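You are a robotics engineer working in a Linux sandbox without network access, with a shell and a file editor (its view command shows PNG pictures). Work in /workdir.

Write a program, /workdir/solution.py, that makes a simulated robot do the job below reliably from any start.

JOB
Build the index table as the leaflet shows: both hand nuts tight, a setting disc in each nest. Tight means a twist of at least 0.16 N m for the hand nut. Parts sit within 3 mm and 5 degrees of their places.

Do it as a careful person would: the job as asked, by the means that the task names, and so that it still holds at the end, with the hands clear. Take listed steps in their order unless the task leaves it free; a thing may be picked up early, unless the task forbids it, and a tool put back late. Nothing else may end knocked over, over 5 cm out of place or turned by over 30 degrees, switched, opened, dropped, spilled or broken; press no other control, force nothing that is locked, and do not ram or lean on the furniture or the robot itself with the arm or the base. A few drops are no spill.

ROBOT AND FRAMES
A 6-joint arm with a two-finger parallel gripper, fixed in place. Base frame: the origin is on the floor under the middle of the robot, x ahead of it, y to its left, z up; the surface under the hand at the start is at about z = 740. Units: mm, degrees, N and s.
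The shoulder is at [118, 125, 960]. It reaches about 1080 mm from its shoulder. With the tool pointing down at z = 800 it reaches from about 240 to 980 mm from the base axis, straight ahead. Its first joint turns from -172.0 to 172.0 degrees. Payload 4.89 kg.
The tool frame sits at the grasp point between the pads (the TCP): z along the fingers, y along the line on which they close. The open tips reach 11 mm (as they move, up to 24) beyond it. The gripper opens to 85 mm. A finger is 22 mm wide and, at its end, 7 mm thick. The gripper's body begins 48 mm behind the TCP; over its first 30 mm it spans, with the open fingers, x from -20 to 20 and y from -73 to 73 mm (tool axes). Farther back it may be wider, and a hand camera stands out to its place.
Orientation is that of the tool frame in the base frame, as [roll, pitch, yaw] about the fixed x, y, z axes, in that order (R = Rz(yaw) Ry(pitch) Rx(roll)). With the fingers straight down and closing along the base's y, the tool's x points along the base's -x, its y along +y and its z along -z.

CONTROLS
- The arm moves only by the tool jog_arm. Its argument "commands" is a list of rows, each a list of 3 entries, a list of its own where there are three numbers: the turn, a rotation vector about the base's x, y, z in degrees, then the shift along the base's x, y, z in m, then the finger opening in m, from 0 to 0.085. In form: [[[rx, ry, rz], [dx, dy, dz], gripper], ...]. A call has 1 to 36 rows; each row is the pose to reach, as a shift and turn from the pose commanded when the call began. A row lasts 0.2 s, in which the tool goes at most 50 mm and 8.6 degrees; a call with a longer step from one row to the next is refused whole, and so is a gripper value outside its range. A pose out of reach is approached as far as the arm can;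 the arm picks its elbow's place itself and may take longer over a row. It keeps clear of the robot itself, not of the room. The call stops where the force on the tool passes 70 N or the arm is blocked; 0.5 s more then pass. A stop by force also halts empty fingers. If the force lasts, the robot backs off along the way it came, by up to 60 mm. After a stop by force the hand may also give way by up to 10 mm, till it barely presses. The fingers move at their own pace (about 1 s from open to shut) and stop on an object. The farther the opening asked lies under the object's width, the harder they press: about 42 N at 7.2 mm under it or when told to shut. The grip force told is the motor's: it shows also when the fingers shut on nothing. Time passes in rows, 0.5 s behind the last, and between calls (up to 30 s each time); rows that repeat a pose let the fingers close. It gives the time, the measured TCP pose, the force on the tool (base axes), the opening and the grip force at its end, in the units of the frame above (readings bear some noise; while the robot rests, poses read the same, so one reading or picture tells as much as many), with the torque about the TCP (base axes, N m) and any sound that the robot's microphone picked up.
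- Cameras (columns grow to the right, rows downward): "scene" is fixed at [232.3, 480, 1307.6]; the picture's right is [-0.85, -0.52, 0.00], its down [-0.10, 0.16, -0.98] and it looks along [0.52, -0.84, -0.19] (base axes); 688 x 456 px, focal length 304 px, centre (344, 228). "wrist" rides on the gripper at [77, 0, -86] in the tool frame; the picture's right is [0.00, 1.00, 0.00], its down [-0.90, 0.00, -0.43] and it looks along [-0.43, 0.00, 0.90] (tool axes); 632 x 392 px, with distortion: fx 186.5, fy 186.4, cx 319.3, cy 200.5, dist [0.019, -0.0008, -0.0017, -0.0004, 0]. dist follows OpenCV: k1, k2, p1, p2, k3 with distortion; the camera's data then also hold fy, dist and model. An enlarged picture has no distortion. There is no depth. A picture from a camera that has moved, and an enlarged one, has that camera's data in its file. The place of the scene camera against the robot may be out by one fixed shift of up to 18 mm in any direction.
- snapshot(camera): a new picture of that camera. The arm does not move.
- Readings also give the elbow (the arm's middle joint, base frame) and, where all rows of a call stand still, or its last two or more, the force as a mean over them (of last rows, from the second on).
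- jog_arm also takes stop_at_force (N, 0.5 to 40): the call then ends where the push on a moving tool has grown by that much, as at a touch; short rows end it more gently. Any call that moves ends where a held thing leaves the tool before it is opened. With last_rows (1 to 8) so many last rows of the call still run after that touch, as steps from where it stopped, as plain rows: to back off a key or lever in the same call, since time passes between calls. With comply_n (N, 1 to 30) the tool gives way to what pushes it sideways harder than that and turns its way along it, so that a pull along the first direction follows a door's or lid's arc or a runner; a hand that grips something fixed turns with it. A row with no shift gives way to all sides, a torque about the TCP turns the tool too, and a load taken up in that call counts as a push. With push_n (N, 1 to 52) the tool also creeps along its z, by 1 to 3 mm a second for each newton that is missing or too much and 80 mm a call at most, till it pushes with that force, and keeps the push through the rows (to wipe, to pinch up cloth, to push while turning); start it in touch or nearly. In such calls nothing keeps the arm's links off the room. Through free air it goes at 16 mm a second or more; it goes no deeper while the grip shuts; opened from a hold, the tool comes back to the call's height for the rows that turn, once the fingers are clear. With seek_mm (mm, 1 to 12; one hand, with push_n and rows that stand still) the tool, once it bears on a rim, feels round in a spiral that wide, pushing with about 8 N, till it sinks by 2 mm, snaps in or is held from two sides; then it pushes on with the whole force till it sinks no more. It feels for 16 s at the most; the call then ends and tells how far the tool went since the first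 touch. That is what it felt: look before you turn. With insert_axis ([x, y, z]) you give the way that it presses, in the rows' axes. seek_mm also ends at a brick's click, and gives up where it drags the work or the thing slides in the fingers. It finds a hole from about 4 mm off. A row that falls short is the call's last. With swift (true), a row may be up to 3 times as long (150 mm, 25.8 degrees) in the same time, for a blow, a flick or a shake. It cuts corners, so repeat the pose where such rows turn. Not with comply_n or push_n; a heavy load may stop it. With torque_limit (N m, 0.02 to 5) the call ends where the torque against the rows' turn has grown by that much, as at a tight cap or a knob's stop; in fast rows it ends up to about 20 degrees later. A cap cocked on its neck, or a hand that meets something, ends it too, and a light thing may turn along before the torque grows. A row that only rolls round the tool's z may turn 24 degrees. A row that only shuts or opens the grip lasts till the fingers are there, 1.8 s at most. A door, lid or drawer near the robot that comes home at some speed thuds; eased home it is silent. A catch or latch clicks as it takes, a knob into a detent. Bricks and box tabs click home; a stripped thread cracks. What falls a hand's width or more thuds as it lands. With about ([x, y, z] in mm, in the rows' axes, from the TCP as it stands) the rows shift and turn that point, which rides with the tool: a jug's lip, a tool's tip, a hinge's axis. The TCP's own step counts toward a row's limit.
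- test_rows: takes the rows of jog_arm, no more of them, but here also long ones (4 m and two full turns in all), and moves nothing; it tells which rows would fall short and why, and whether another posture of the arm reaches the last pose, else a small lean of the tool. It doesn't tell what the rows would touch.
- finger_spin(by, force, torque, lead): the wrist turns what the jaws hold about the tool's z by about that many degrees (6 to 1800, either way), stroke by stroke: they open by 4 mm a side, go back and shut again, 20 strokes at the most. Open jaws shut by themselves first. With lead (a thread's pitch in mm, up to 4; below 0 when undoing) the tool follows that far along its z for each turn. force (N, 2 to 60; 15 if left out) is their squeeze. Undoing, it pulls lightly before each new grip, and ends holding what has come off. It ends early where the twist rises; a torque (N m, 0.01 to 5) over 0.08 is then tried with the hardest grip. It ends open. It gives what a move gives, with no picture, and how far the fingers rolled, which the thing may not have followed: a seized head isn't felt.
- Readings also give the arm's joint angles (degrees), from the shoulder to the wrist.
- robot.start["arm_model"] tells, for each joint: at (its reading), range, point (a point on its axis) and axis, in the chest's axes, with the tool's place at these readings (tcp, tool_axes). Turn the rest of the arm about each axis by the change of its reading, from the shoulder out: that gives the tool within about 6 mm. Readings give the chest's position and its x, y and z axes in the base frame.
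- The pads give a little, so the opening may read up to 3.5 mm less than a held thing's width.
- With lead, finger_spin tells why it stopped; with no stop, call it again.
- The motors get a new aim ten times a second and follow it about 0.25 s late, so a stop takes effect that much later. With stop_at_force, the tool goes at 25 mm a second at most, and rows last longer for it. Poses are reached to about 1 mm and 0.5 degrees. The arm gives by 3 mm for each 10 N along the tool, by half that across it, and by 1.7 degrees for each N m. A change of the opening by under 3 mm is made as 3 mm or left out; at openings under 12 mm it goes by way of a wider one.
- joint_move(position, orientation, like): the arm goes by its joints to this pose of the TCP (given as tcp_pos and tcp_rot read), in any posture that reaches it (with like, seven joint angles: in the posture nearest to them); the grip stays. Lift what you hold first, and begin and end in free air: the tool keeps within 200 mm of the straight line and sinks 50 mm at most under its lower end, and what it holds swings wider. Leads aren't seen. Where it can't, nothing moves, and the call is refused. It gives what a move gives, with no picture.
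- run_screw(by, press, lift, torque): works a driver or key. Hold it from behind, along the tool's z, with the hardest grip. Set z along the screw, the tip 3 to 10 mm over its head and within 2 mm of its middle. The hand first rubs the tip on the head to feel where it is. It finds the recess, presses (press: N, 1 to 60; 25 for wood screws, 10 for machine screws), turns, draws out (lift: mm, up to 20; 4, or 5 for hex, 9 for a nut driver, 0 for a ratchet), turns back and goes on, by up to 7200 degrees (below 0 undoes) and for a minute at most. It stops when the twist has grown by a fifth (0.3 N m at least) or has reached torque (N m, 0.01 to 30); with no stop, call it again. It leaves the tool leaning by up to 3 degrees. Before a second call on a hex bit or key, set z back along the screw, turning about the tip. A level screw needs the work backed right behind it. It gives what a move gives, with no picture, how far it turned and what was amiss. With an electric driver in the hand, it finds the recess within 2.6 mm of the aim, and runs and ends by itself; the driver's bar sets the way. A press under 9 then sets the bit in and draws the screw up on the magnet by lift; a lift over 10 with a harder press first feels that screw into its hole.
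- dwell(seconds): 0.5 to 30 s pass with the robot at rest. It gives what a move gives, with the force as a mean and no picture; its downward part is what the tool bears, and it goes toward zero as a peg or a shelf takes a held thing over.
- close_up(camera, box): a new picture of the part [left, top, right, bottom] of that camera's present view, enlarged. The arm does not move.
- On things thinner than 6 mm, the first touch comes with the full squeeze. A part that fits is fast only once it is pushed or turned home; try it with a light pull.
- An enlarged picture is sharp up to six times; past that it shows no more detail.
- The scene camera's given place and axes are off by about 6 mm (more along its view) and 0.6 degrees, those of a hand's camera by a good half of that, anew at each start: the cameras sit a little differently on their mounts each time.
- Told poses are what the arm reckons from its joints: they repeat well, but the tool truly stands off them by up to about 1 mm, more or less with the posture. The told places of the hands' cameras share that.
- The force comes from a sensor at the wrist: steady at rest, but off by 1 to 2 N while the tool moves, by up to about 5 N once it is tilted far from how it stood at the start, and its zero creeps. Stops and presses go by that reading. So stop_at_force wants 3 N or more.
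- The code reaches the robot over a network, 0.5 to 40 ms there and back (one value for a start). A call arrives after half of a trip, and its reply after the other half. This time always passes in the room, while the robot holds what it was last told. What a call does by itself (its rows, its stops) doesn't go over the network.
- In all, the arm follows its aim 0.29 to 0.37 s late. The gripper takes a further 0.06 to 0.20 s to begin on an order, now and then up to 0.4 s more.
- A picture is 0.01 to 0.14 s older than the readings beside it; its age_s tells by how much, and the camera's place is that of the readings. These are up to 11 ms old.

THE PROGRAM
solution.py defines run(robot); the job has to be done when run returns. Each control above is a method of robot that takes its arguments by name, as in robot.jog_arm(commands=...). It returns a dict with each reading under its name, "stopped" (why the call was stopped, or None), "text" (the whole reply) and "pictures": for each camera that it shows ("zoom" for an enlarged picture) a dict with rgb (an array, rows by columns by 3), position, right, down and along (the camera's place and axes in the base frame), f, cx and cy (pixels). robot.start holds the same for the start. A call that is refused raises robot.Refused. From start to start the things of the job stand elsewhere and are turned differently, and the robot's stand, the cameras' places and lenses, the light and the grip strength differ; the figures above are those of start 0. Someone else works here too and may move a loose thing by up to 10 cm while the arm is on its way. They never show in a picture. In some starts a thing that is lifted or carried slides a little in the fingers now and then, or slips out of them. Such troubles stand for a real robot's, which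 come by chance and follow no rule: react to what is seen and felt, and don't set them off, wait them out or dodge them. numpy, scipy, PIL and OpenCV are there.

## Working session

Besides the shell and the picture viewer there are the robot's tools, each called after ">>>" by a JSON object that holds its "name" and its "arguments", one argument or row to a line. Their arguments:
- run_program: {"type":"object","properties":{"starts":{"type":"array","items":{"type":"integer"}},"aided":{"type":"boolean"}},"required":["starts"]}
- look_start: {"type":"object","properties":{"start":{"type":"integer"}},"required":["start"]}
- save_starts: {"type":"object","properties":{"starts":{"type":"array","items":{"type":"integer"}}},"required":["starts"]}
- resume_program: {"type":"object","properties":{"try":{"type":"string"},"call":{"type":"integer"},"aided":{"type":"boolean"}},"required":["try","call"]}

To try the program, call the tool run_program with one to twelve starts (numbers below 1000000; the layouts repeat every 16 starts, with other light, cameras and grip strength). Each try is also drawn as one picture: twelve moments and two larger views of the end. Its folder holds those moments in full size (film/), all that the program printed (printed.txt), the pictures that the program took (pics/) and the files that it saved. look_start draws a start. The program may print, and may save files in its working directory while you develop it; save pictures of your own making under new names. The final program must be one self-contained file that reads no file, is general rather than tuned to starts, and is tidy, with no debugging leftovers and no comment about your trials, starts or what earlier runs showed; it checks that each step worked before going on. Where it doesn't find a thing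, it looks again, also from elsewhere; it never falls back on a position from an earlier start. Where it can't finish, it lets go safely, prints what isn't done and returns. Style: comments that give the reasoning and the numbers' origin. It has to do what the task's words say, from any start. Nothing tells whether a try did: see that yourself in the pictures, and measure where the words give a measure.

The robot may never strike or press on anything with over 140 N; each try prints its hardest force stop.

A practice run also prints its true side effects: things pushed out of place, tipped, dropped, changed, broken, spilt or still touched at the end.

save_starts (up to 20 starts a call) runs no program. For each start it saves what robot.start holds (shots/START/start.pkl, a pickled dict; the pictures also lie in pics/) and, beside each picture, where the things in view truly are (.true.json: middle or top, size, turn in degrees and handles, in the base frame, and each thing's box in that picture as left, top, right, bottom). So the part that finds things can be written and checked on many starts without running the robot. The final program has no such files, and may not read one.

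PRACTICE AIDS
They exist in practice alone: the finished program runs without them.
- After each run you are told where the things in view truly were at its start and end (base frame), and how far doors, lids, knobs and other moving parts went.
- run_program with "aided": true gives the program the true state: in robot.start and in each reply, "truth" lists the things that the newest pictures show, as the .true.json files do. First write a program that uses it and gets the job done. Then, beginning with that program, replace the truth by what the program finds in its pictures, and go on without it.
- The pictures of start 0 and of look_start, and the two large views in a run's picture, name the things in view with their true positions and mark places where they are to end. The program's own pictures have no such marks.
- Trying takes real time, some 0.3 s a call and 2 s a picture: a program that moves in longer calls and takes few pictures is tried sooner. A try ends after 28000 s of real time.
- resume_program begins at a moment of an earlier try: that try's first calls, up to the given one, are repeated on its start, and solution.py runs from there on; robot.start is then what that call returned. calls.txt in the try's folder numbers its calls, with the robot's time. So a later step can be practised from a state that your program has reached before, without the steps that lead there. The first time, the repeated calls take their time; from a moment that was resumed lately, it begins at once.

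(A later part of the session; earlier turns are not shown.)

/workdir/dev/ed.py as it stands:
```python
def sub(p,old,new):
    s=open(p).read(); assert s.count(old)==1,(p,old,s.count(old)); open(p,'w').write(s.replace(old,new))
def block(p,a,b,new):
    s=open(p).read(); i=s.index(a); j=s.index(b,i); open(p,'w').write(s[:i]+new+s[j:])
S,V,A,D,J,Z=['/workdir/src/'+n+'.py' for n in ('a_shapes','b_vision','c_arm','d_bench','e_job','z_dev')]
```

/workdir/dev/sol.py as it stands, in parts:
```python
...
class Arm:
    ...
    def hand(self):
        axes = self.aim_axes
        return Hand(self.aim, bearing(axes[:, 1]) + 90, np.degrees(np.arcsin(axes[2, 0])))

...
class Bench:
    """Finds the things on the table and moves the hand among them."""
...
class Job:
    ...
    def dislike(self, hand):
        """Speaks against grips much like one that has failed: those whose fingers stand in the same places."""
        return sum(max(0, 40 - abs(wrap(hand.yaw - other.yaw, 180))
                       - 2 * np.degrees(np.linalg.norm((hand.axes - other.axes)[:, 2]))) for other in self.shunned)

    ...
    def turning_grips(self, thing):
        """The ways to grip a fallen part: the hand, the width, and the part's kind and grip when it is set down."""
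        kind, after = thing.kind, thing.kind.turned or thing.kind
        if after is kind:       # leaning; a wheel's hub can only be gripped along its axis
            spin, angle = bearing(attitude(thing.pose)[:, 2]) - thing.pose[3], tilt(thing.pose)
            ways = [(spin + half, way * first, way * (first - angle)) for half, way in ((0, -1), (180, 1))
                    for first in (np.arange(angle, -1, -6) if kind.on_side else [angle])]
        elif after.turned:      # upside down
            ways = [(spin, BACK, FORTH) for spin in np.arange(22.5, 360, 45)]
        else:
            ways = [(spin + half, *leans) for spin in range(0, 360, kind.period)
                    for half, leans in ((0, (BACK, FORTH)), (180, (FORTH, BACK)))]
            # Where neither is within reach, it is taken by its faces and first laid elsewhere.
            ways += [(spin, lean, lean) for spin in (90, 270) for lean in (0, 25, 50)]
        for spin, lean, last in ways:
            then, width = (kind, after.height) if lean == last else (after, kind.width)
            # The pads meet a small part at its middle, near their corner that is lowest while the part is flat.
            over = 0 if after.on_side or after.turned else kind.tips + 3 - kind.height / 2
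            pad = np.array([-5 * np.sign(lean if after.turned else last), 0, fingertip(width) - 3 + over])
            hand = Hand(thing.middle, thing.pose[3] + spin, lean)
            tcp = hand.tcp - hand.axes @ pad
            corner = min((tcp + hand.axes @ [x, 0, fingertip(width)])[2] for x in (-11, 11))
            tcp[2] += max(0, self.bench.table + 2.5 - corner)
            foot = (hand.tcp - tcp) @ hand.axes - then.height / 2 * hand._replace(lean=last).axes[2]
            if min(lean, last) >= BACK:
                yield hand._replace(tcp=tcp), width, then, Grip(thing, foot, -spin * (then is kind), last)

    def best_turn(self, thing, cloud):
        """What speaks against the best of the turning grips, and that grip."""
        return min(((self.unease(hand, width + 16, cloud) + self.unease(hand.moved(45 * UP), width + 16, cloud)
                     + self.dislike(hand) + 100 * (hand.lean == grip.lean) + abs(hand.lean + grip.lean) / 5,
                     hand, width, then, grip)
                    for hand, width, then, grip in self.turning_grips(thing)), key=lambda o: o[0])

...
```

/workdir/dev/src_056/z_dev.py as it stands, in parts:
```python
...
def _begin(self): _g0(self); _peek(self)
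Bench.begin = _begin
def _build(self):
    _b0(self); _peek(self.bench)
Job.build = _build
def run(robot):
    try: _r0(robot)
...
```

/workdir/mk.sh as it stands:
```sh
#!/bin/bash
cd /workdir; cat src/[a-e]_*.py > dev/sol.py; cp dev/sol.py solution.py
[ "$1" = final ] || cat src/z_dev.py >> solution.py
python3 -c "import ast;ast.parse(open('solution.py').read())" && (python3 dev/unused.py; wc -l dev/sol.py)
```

```bash
cd /workdir && cat > dev/pm.py <<'EOF'
import cv2, numpy as np, sys
run=sys.argv[1]; ims=[]
for n in map(int,sys.argv[2:]):
    im=cv2.resize(cv2.imread(f'/workdir/runs/{run}/pics/{n:03d}_zoom.png'),(480,298)); cv2.putText(im,str(n),(5,25),0,0.8,(0,0,255),2); ims.append(im)
while len(ims)%3: ims.append(ims[0]*0)
cv2.imwrite('/tmp/m.png',np.vstack([np.hstack(ims[k:k+3]) for k in range(0,len(ims),3)]))
EOF
python3 dev/pm.py 056_start60 95 116 117 161 177 183 436 437 461; sed -n 117,148p runs/056_start60/calls.txt | tr '\n' ';'; echo;  sed -n 437,448p runs/056_start60/calls.txt | tr '\n' ';'
```

```text
117 208.4 s jog_arm;118 209.8 s jog_arm;119 211.3 s jog_arm;120 216.6 s jog_arm;121 216.6 s close_up;122 219.6 s jog_arm;123 219.6 s close_up;124 223.9 s jog_arm;125 224.0 s close_up;126 226.9 s jog_arm;127 226.9 s close_up;128 234.4 s jog_arm;129 234.4 s close_up;130 238.7 s jog_arm;131 238.7 s close_up;132 243.0 s jog_arm;133 243.1 s close_up;134 243.1 s close_up;135 250.3 s jog_arm;136 251.2 s jog_arm;137 252.4 s jog_arm;138 252.5 s close_up;139 256.5 s jog_arm;140 256.5 s close_up;141 258.4 s jog_arm;142 260.7 s jog_arm;143 260.7 s close_up;144 262.2 s jog_arm;145 267.1 s jog_arm;146 267.1 s close_up;147 267.2 s close_up;148 268.3 s jog_arm;
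437 761.8 s jog_arm;438 761.8 s close_up;439 764.0 s jog_arm;440 765.7 s jog_arm;441 767.1 s jog_arm;442 768.5 s jog_arm;443 773.6 s jog_arm;444 773.6 s close_up;445 776.6 s jog_arm;446 776.6 s close_up;447 779.6 s jog_arm;448 779.6 s close_up;
```

View /tmp/m.png

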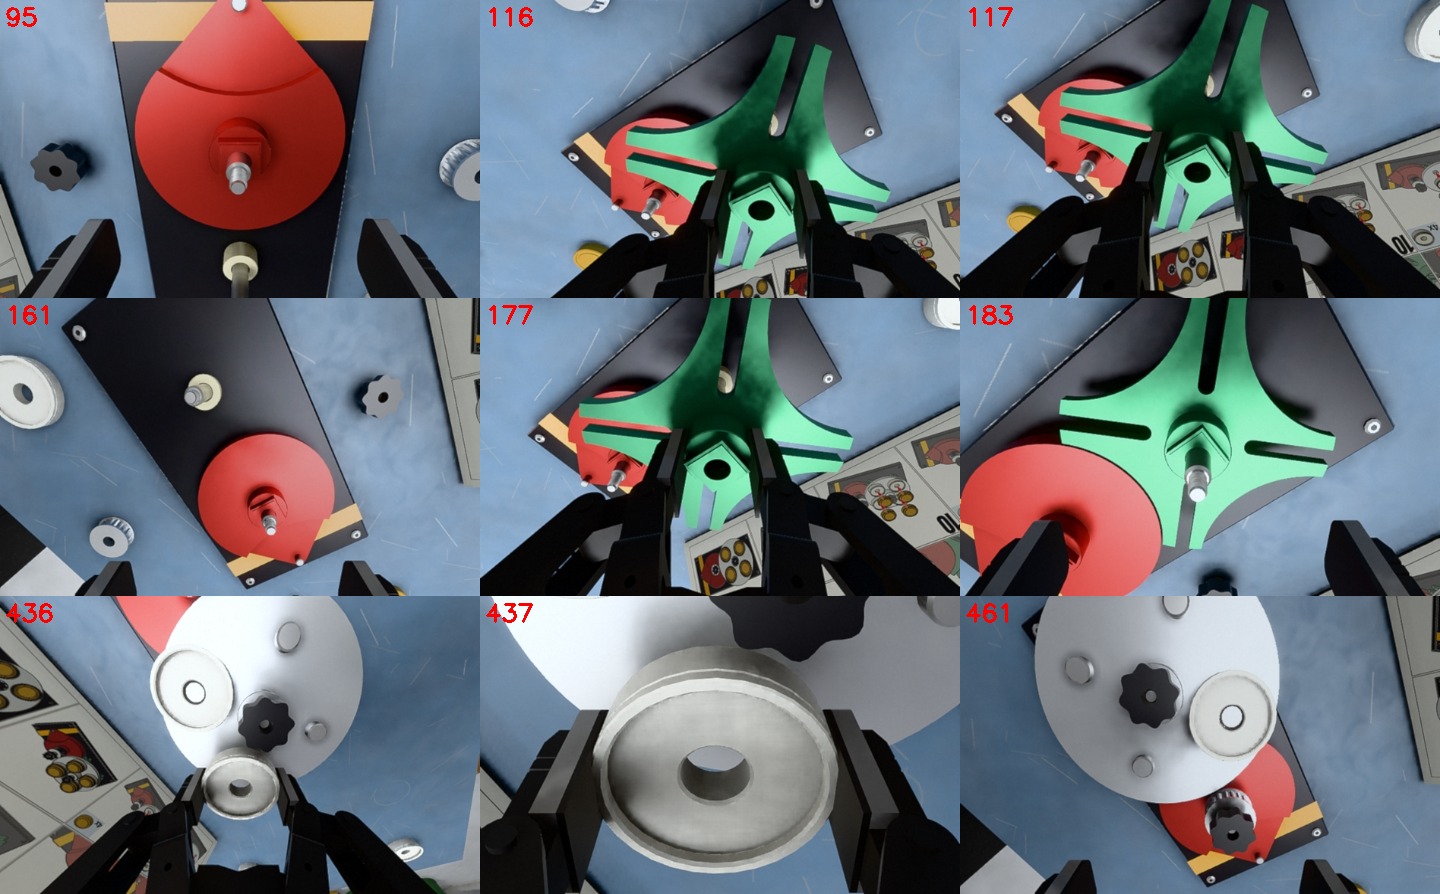

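```bash
cd /workdir && PYTHONPATH=dev python3 - <<'EOF'
from ed import *
sub(J, "self.dislike(hand) + 100 * (hand.lean == grip.lean)", "self.dislike(hand) + 50 * (hand.lean == grip.lean)")
sub(J, "            # Where neither is within reach, it is taken by its faces and first laid elsewhere.\n", "            # Where neither is within reach or a neighbour is in the way, it is taken by its faces and laid elsewhere.\n")
sub(Z, "Bench.begin = _begin\n", "_PEEK = False\nif _PEEK: Bench.begin = _begin\n")
sub(Z, "Job.build = _build\n", "if _PEEK: Job.build = _build\n")
EOF
./mk.sh; awk 'length>120' dev/sol.py
```

```text
1795 dev/sol.py
```

>>> {"name": "run_program", "arguments": {
  "starts": [52,60]
}}

```text
start 52: the program ran to its end; ended at 1042 s after 578 calls; force stops 0; side effects: none; picture: runs/057_start52/film.png
truly, at the start (base frame, mm): bed plate middle [505.0, -515.0, 788.0], turned -132.0 degrees; short bush middle [460.0, -290.0, 745.0], turned 110.0 degrees; tall bush middle [332.0, -325.0, 748.0], turned -167.0 degrees; driver wheel middle [150.0, -559.0, 759.0], turned -34.0 degrees; star wheel middle [339.0, -697.0, 755.0], turned -119.0 degrees; toothed pulley middle [238.0, -455.0, 750.0], turned 50.0 degrees; dial plate middle [604.0, -206.0, 753.0], turned -137.0 degrees; disc nest middle [934.0, -371.0, 748.0], turned 15.0 degrees; setting disc middle [212.0, -735.0, 746.0], turned 41.0 degrees; disc nest middle [423.0, -367.0, 748.0], turned -129.0 degrees; setting disc middle [65.0, -806.0, 746.0], turned -162.0 degrees; disc nest middle [787.0, -143.0, 748.0], turned 55.0 degrees; setting disc middle [297.0, -971.0, 746.0], turned -105.0 degrees; disc nest middle [717.0, -35.0, 748.0], turned 31.0 degrees;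 setting disc middle [302.0, -834.0, 746.0], turned 61.0 degrees; hand nut middle [93.0, -717.0, 750.0], turned -6.0 degrees
truly, at the end (base frame, mm): bed plate middle [504.0, -515.0, 788.0], turned -132.0 degrees; driver wheel middle [463.0, -560.0, 786.0], turned -132.0 degrees; toothed pulley middle [471.0, -552.0, 808.0], turned -40.0 degrees; dial plate middle [541.0, -474.0, 810.0], turned -132.0 degrees; disc nest middle [592.0, -471.0, 813.0], turned 47.0 degrees; setting disc middle [543.0, -525.0, 823.0], turned 41.0 degrees; disc nest middle [544.0, -526.0, 813.0], turned -159.0 degrees; setting disc middle [488.0, -477.0, 823.0], turned -72.0 degrees; disc nest middle [538.0, -422.0, 813.0], turned 26.0 degrees; setting disc middle [538.0, -422.0, 823.0], turned -75.0 degrees; disc nest middle [489.0, -477.0, 813.0], turned 46.0 degrees; setting disc middle [593.0, -472.0, 823.0], turned 121.0 degrees; hand nut middle [541.0, -474.0, 834.0], turned 29.0 degrees; hand nut middle [471.0, -552.0, 829.0], turned -125.0 degrees; leaflet middle [614.0, -721.0, 873.0], turned -134.0 degrees
driver wheel: the driver wheel isn't between the fingers
toothed pulley: the part left the fingers
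toothed pulley: the toothed pulley lay upside down
disc nest 2: the part left the fingers
All steps are done.

start 60: the program ran to its end; ended at 776 s after 474 calls; force stops 0; side effects: none; picture: runs/057_start60/film.png
truly, at the start (base frame, mm): bed plate middle [423.0, -514.0, 788.0], turned -138.0 degrees; short bush middle [517.0, -330.0, 745.0], turned -132.0 degrees; tall bush middle [369.0, -277.0, 748.0], turned 72.0 degrees; driver wheel middle [151.0, -613.0, 759.0], turned -135.0 degrees; star wheel middle [304.0, -923.0, 755.0], turned -53.0 degrees; toothed pulley middle [298.0, -401.0, 750.0], turned -153.0 degrees; dial plate middle [578.0, -220.0, 753.0], turned -130.0 degrees; disc nest middle [670.0, -387.0, 748.0], turned -145.0 degrees; setting disc middle [79.0, -766.0, 746.0], turned 102.0 degrees; disc nest middle [427.0, -322.0, 748.0], turned 43.0 degrees; setting disc middle [2.0, -825.0, 746.0], turned -94.0 degrees; disc nest middle [842.0, -372.0, 748.0], turned -19.0 degrees; setting disc middle [272.0, -737.0, 746.0], turned -119.0 degrees; disc nest middle [672.0, -82.0, 748.0], turned -58.0 degrees; setting disc middle [142.0, -944.0, 746.0], turned -22.0 degrees; hand nut middle [16.0, -657.0, 750.0], turned 72.0 degrees
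truly, at the end (base frame, mm): bed plate middle [423.0, -514.0, 788.0], turned -138.0 degrees; driver wheel middle [378.0, -555.0, 786.0], turned -138.0 degrees; toothed pulley middle [386.0, -548.0, 808.0], turned -50.0 degrees; dial plate middle [464.0, -477.0, 810.0], turned -137.0 degrees; disc nest middle [515.0, -479.0, 813.0], turned -114.0 degrees; setting disc middle [515.0, -479.0, 823.0], turned 177.0 degrees; disc nest middle [462.0, -529.0, 813.0], turned 44.0 degrees; setting disc middle [411.0, -476.0, 823.0], turned -4.0 degrees; disc nest middle [465.0, -425.0, 813.0], turned -48.0 degrees; setting disc middle [461.0, -529.0, 823.0], turned -103.0 degrees; disc nest middle [411.0, -476.0, 813.0], turned -40.0 degrees; setting disc middle [465.0, -425.0, 823.0], turned -3.0 degrees; hand nut middle [464.0, -477.0, 834.0], turned 114.0 degrees; hand nut middle [386.0, -547.0, 829.0], turned 51.0 degrees; leaflet middle [654.0, -680.0, 873.0], turned -139.0 degrees
setting disc 3: the part left the fingers
All steps are done.
```

```bash
cd /workdir && sed -n 26,46p runs/056_start52/calls.txt | tr '\n' ';'; cat > dev/x_resume.py <<'EOF'

# ---- harness: a fresh start from a resumed moment
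_r1 = run
def run(robot):
    robot.start['pictures'] = robot.snapshot(camera='wrist')['pictures']
    _r1(robot)
EOF
./mk.sh && cat dev/x_resume.py >> solution.py
```

```text
26 52.4 s jog_arm;27 54.3 s jog_arm;28 55.8 s jog_arm;29 57.1 s jog_arm;30 62.7 s jog_arm;31 62.7 s close_up;32 65.7 s jog_arm;33 65.7 s close_up;34 68.7 s jog_arm;35 68.7 s close_up;36 74.3 s jog_arm;37 74.3 s close_up;38 80.1 s jog_arm;39 80.1 s close_up;40 84.4 s jog_arm;41 84.4 s close_up;42 88.8 s jog_arm;43 88.8 s close_up;44 88.8 s close_up;45 98.9 s jog_arm;46 101.6 s jog_arm;1795 dev/sol.py
```

>>> {"name": "resume_program", "arguments": {
  "try": "056_start52",
  "call": 29
}}

```text
start 52: the program ran to its end; ended at 1425 s after 672 calls; force stops 0; side effects: none; picture: runs/058_start52/film.png
truly, at the start (base frame, mm): bed plate middle [505.0, -515.0, 788.0], turned -132.0 degrees; short bush middle [460.0, -290.0, 745.0], turned 110.0 degrees; tall bush middle [332.0, -325.0, 748.0], turned -167.0 degrees; driver wheel middle [150.0, -559.0, 759.0], turned -34.0 degrees; star wheel middle [339.0, -697.0, 755.0], turned -119.0 degrees; toothed pulley middle [238.0, -455.0, 750.0], turned 50.0 degrees; dial plate middle [604.0, -206.0, 753.0], turned -137.0 degrees; disc nest middle [934.0, -371.0, 748.0], turned 15.0 degrees; setting disc middle [212.0, -735.0, 746.0], turned 41.0 degrees; disc nest middle [423.0, -367.0, 748.0], turned -129.0 degrees; setting disc middle [65.0, -806.0, 746.0], turned -162.0 degrees; disc nest middle [787.0, -143.0, 748.0], turned 55.0 degrees; setting disc middle [297.0, -971.0, 746.0], turned -105.0 degrees; disc nest middle [717.0, -35.0, 748.0], turned 31.0 degrees; setting disc middle [302.0, -834.0, 746.0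], turned 61.0 degrees; hand nut middle [93.0, -717.0, 750.0], turned -6.0 degrees
truly, at the end (base frame, mm): bed plate middle [505.0, -515.0, 788.0], turned -132.0 degrees; driver wheel middle [464.0, -561.0, 786.0], turned -132.0 degrees; toothed pulley middle [471.0, -553.0, 808.0], turned 136.0 degrees; dial plate middle [541.0, -474.0, 810.0], turned -130.0 degrees; disc nest middle [593.0, -470.0, 813.0], turned 47.0 degrees; setting disc middle [545.0, -526.0, 823.0], turned 41.0 degrees; disc nest middle [545.0, -526.0, 813.0], turned -158.0 degrees; setting disc middle [490.0, -479.0, 823.0], turned -67.0 degrees; disc nest middle [536.0, -423.0, 813.0], turned 27.0 degrees; setting disc middle [536.0, -422.0, 823.0], turned -76.0 degrees; disc nest middle [489.0, -479.0, 813.0], turned 50.0 degrees; setting disc middle [592.0, -470.0, 823.0], turned 136.0 degrees; hand nut middle [541.0, -474.0, 834.0], turned 27.0 degrees; hand nut middle [471.0, -553.0, 829.0], turned -124.0 degrees; leaflet middle [614.0, -721.0, 873.0], turned -134.0 degrees
tall bush: the tall bush isn't where it was
tall bush: the fingers met something on the way down
tall bush: the fingers met something on the way down
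tall bush: the fingers met something on the way down
disc nest 3: the disc nest doesn't sit right
setting disc 4: the part left the fingers
All steps are done.
```

```bash
cd /workdir && ./mk.sh >/dev/null; awk '/^#/{n=$1} /^>>>/{print n, $0}' runs/058_start52/dev.txt | cut -c1-160; grep -E "locate sight tall|reach_for<turn_over|travel<turn_over|grasp" runs/058_start52/dev.txt | head -22 | cut -c1-170; grep "stock missing" runs/058_start52/dev.txt | head -3 | cut -c1-600
```

```text
#31 >>> tall bush: the tall bush isn't where it was
#58 >>> hunt #53 at [ 376. -345.  756.] best 0.42 side [ 385. -346.    1.   95.    0.    0.]
#63 >>> tall bush: the fingers met something on the way down
#90 >>> hunt #85 at [ 377. -342.  756.] best 0.48 side [ 385. -346.    1.   95.    0.    0.]
#94 >>> tall bush: the fingers met something on the way down
#121 >>> hunt #116 at [ 376. -344.  756.] best 0.44 side [ 385. -345.    1.   94.    0.    0.]
#125 >>> tall bush: the fingers met something on the way down
#153 >>> hunt #148 at [ 376. -345.  756.] best 0.45 side [ 385. -346.    1.   94.    0.    0.]
#482 >>> disc nest 3: the disc nest doesn't sit right
#509 >>> hunt #504 at [  360. -1019.   756.] best 0.19 side [  348. -1025.    -1.   179.     0.     0.]
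#517 >>> hunt #512 wide [ 538. -422.] [[536.0, -422.0, 814.0], [632.0, -471.0, 766.0], [644.0, -522.0, 772.0]]
#525 >>> hunt #520 at [ 536. -422.  814.] best 0.71 up [ 536. -422.   65.    0.    0.    0.]
#602 >>> setting disc 4: the part left the fingers
#671 >>> All steps are done.
   locate sight tall bush q=0.25 x [ 386.29 -345.79  741.65    0.      0.      0.  ] d [ 3.19 -1.15  0.    0.  ]
   locate sight tall bush q=0.86 x [ 385.45 -345.49  742.58   95.31    0.      0.  ] d [0.3  0.12 0.   0.08]
#61 t=208.3 travel<turn_over n=21 p=[ 387.2 -358.9  815.2] y=-120.7 l=-30.4 e=[ 0.6 -0.1  0.6] r=[ 0.2 -0.1  0. ] F=[0.4, -0.1, -1.4] T=[0.1, -0.02, 0.0] w=42.4  
#62 t=210.6 travel<turn_over n=8 p=[ 386.8 -362.6  814.6] y=-84.7 l=-38.0 e=[-0.2 -0.5 -0. ] r=[-0.   0.1  0.1] F=[0.1, 0.2, -0.8] T=[0.07, 0.02, -0.02] w=42.4  
#63 t=213.2 reach_for<turn_over n=10 p=[ 386.9 -362.5  776.6] y=-84.7 l=-38.0 e=[-0.1 -0.4  7. ] r=[ 0.  -0.1  0.1] F=[0.5, -0.2, 0.4] T=[0.07, 0.04, -0.02] w=42.4 in row
   locate sight tall bush q=0.90 x [ 385.25 -345.61  742.61   95.33    0.      0.  ] d [0.33 0.14 0.   0.6 ]
#93 t=284.6 travel<turn_over n=12 p=[ 386.9 -365.1  812.3] y=95.3 l=54.0 e=[-0.2  0.2  0.3] r=[ 0.2  0.  -0.2] F=[0.6, 0.4, -0.6] T=[0.1, 0.05, 0.01] w=42.0  
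#94 t=287.4 reach_for<turn_over n=11 p=[ 387.  -365.7  774.5] y=95.3 l=54.0 e=[-0.1 -0.4  7.5] r=[ 0.3 -0.2 -0.3] F=[0.8, 0.3, 0.8] T=[0.13, 0.03, 0.03] w=42.0 in row 11:
   locate sight tall bush q=0.88 x [ 385.35 -345.31  742.94   95.1     0.      0.  ] d [0.37 0.15 0.   0.76]
#124 t=362.0 travel<turn_over n=16 p=[ 385.2 -345.7  822.3] y=-174.9 l=0.0 e=[-0.2 -0.4  0.3] r=[-0.1 -0.1  0. ] F=[0.3, -0.7, -0.6] T=[0.11, 0.04, -0.01] w=31.9  
#125 t=365.1 reach_for<turn_over n=11 p=[ 385.3 -345.6  779.8] y=-174.9 l=0.0 e=[-0.1 -0.3  2.8] r=[-0.1 -0.2  0. ] F=[0.0, 0.0, 0.3] T=[0.03, 0.01, 0.0] w=31.9 in row 11
   locate sight tall bush q=0.90 x [ 385.44 -345.64  742.47   95.18    0.      0.  ] d [ 0.72 -0.05  0.    1.1 ]
#156 t=439.6 travel<turn_over n=17 p=[ 389.7 -345.   821.8] y=-174.8 l=25.0 e=[-0.1  0.2  0.1] r=[-0.1  0.2 -0. ] F=[-0.5, 0.0, 0.0] T=[0.03, -0.06, -0.06] w=31.5  
#157 t=442.4 reach_for<turn_over n=11 p=[ 389.8 -345.3  776.4] y=-174.8 l=25.0 e=[-0.  -0.1 -0.3] r=[-0.1  0.2 -0. ] F=[-0.5, 0.1, 0.5] T=[0.0, -0.1, -0.02] w=31.5  
#158 t=443.9 set_opening<grasp n=1 p=[ 389.8 -345.3  776.4] y=-174.8 l=25.1 e=[-0.  -0.  -0.2] r=[-0.1  0.1 -0. ] F=[-0.1, 0.1, 0.1] T=[0.0, -0.03, -0.03] w=16.0  
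   locate sight tall bush q=0.92 x [ 790.3  -384.09  741.65  109.88    0.      0.  ] d [ 2.63  1.07  0.   -0.16]
#166 t=465.6 travel<turn_over n=10 p=[ 784.8 -368.4  814.6] y=109.9 l=-38.0 e=[ 0.2 -0.  -0. ] r=[-0.3  0.2  0.2] F=[-1.1, -0.9, 0.4] T=[0.08, -0.13, 0.1] w=42.0  
#167 t=468.3 reach_for<turn_over n=10 p=[ 784.9 -368.4  769.3] y=109.9 l=-38.0 e=[ 0.3 -0.  -0.3] r=[-0.2  0.2  0.2] F=[-0.8, -0.8, 0.9] T=[0.16, -0.08, 0.08] w=42.0  
#168 t=469.8 set_opening<grasp n=1 p=[ 784.9 -368.3  769.4] y=110.0 l=-38.0 e=[ 0.2  0.1 -0.1] r=[-0.1  0.1  0.2] F=[-1.0, -0.8, 1.5] T=[0.12, -0.1, 0.1] w=26.0  
   locate sight tall bush q=0.82 x [ 791.26 -392.89  741.65 -130.38    0.      0.  ] d [-0.85 -0.27  0.    0.  ]
#179 t=492.5 set_opening<grasp n=1 p=[ 791.1 -393.1  772.4] y=139.6 l=-0.1 e=[-0.1 -0.1  0. ] r=[-0.2 -0.  -0.1] F=[-0.6, 0.2, 0.1] T=[0.01, -0.1, -0.03] w=24.8  
#194 t=517.2 set_opening<grasp n=1 p=[ 365.8 -307.8  768.2] y=119.9 l=0.1 e=[-0.1 -0.2 -0.2] r=[-0.2  0.1 -0.1] F=[-0.4, 0.2, -0.4] T=[-0.02, -0.03, -0.04] w=24.8  
   stock missing ['tall bush'] [('toothed pulley', 238.0, -454.0), ('short bush', 458.0, -289.0), ('driver wheel', 140.0, -553.0), ('hand nut', 92.0, -716.0), ('hand nut', 664.0, -336.0), ('disc nest', 422.0, -366.0), ('star wheel', 338.0, -697.0), ('setting disc', 210.0, -735.0), ('dial plate', 603.0, -206.0), ('setting disc', 64.0, -806.0), ('disc nest', 716.0, -36.0), ('disc nest', 787.0, -142.0), ('disc nest', 932.0, -371.0), ('setting disc', 296.0, -971.0), ('setting disc', 301.0, -833.0)] strays [[351.0, -1048.0], [377.0, -344.0], [687.0, 14.0], [789.0, -23.0]]
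   stock missing [] [('toothed pulley', 238.0, -454.0), ('short bush', 459.0, -289.0), ('driver wheel', 140.0, -553.0), ('disc nest', 423.0, -366.0), ('hand nut', 664.0, -336.0), ('hand nut', 92.0, -716.0), ('star wheel', 339.0, -697.0), ('setting disc', 210.0, -735.0), ('dial plate', 603.0, -206.0), ('setting disc', 301.0, -834.0), ('setting disc', 64.0, -806.0), ('setting disc', 296.0, -971.0), ('disc nest', 787.0, -142.0), ('disc nest', 716.0, -36.0), ('disc nest', 932.0, -371.0), ('tall bush', 383.0, -345.0)] strays []
   stock missing ['tall bush'] [('toothed pulley', 237.0, -453.0), ('short bush', 365.0, -307.0), ('hand nut', 92.0, -717.0), ('driver wheel', 140.0, -552.0), ('disc nest', 423.0, -366.0), ('dial plate', 603.0, -206.0), ('hand nut', 663.0, -336.0), ('disc nest', 786.0, -142.0), ('disc nest', 716.0, -35.0), ('star wheel', 339.0, -697.0), ('setting disc', 210.0, -734.0), ('setting disc', 64.0, -806.0), ('disc nest', 934.0, -371.0), ('setting disc', 301.0, -833.0), ('setting disc', 297.0, -971.0)] strays [[376.0, -345.0]]
```

```bash
cd /workdir && awk '/^#/{n=substr($1,2)+0} n>=436 && n<=503' runs/058_start52/dev.txt | grep -vE "picture|overview|look_round|refine|travel<pick|set_opening|inspect<|pick<take|reach_for|locate (sight|pick)|stock" | sed -E 's/ r=\[[^]]*\]//; s/ T=\[[^]]*\]//; s/ +/ /g' | cut -c1-170; grep -E "locate inspect dial" runs/058_start52/dev.txt
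```

```text
 fit check_work assembly q=0.87 x [ 504.47 -515.29 741.65 228.45 0. 0. ] d [ 0.1 -0.27 0. 0.19 0. 0. ]
 locate check_grip disc nest q=0.72 x [ 543.51 -525.69 828.65 -30. -0. -0.1 ] d [-0.43 0.01 0. 0. ]
#438 t=959.8 thread_on<put_on n=2 p=[ 543.7 -526.3 840.6] y=89.9 l=0.0 e=[0. 0.1 0.1] F=[-0.7, 0.2, -1.0] w=57.1 
#439 t=961.3 lower<thread_on n=4 p=[ 544. -526.5 829.5] y=89.9 l=0.0 e=[ 0.3 -0.2 2.6] F=[-0.7, 1.0, 2.8] w=57.1 
 locate inspect disc nest q=0.84 x [ 543.6 -526.08 806.65 0. 0. 0. ] d [-0.08 -0.12 0. 0. ]
#450 t=978.7 travel<carry n=8 p=[ 872.2 -338.4 809.9] y=22.4 l=15.0 e=[ 0.1 -0.7 -0.7] F=[-0.5, 0.1, -1.9] w=56.7 
#451 t=981.7 set_down<put_on n=11 p=[ 872.4 -337.9 766.5] y=22.4 l=15.0 e=[ 0.3 -0.2 2.9] F=[-0.6, -0.1, -0.5] w=56.7 in row 11: the force on the tool changed by as much 
#455 t=989.9 pick<put_on n=4 p=[ 872.8 -337.4 789.1] y=150.0 l=0.0 e=[-0.2 0.2 -0.2] F=[-1.0, 0.2, -0.6] w=74.8 
#459 t=999.5 travel<carry n=24 p=[ 592.6 -471.5 851.7] y=180.0 l=-0.1 e=[ 0.1 -0.2 -0.2] F=[-0.7, 0.1, -0.9] w=57.1 
 fit check_work assembly q=0.73 x [ 504.36 -515.02 741.65 228.35 0. 0. ] d [-0.04 0.09 0. 0.03 0. 0. ]
 locate check_grip disc nest q=0.79 x [ 593. -471.44 828.45 29.9 0.1 0.1 ] d [-0. 0.02 0. 0. ]
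#462 t=1000.7 thread_on<put_on n=2 p=[ 592.9 -471.7 841.4] y=180.0 l=-0.1 e=[ 0.5 -0.4 0.5] F=[-0.8, 0.0, -0.9] w=57.1 
#463 t=1002.2 lower<thread_on n=4 p=[ 593. -471.8 829.1] y=180.0 l=-0.1 e=[ 0.4 -0.4 2. ] F=[-0.7, 0.4, 3.2] w=57.1 
 locate inspect disc nest q=0.75 x [ 592.56 -471.26 806.65 0. 0. 0. ] d [-0.32 0.02 0. 0. ]
#474 t=1021.5 travel<carry n=23 p=[ 538.2 -422.2 851.6] y=127.3 l=0.0 e=[-0.2 0.2 -0.2] F=[-1.4, 0.0, -0.7] w=56.5 
 fit check_work assembly q=0.78 x [ 504.13 -515.13 741.65 228.29 0. 0. ] d [-0.26 -0.05 0. -0.05 0. 0. ]
 locate check_grip disc nest q=0.42 x [ 534.49 -418.72 828.45 -29.7 -0.18 0.24] d [-3.39 3.27 0. 0. ]
 locate check_grip disc nest q=0.62 x [ 538.18 -423.62 821.25 -29.7 -0.18 0.24] d [0.36 0.31 0. 0. ]
#477 t=1023.3 thread_on<put_on n=2 p=[ 537.6 -421. 847.7] y=127.3 l=-0.0 e=[ 0.1 0.2 -0.3] F=[-0.9, -0.4, -0.6] w=56.5 
#478 t=1024.6 lower<thread_on n=3 p=[ 538.1 -421.1 836. ] y=127.4 l=-0.0 e=[0.6 0. 1.3] F=[-0.9, 0.2, 2.5] w=56.5 
 locate inspect disc nest q=0.81 x [ 535.91 -422.25 806.65 0. 0. 0. ] d [-2.25 -0.16 0. 0. ]
>>> disc nest 3: the disc nest doesn't sit right
#484 t=1030.4 rise<let_go n=1 p=[ 537.7 -420.9 911.7] y=127.3 l=-0.1 e=[-0.1 0.2 0.1] F=[-1.3, -0.2, -0.8] w=85.3 
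 fit track_bed assembly q=0.65 x [ 504.39 -514.8 741.65 228.3 0. 0. ] d [ 1.05 0.1 0. -0.12 0. 0. ]
 locate track_bed assembly q=0.70 x [ 540.75 -473.96 798.65 230.01 0. 0. ] d [-0.22 -0.24 0. 2.04]
   locate inspect dial plate q=0.88 x [ 540.88 -473.96  798.65  227.9     0.      0.  ] d [-0.29 -0.13  0.   -0.34]
```

```bash
cd /workdir && ./mk.sh final && md5sum solution.py && tail -8 solution.py && mkdir -p dev/src_059 && cp src/*.py dev/src_059/
```

```text
1795 dev/sol.py
c29cfb12b7f72994c415135b1e7e1ec6  solution.py
        self.give_up(step)


def run(robot):
    try:
        Job(robot).build()
    except (GiveUp, Setback) as reason:
        print("Not done:", reason)
```

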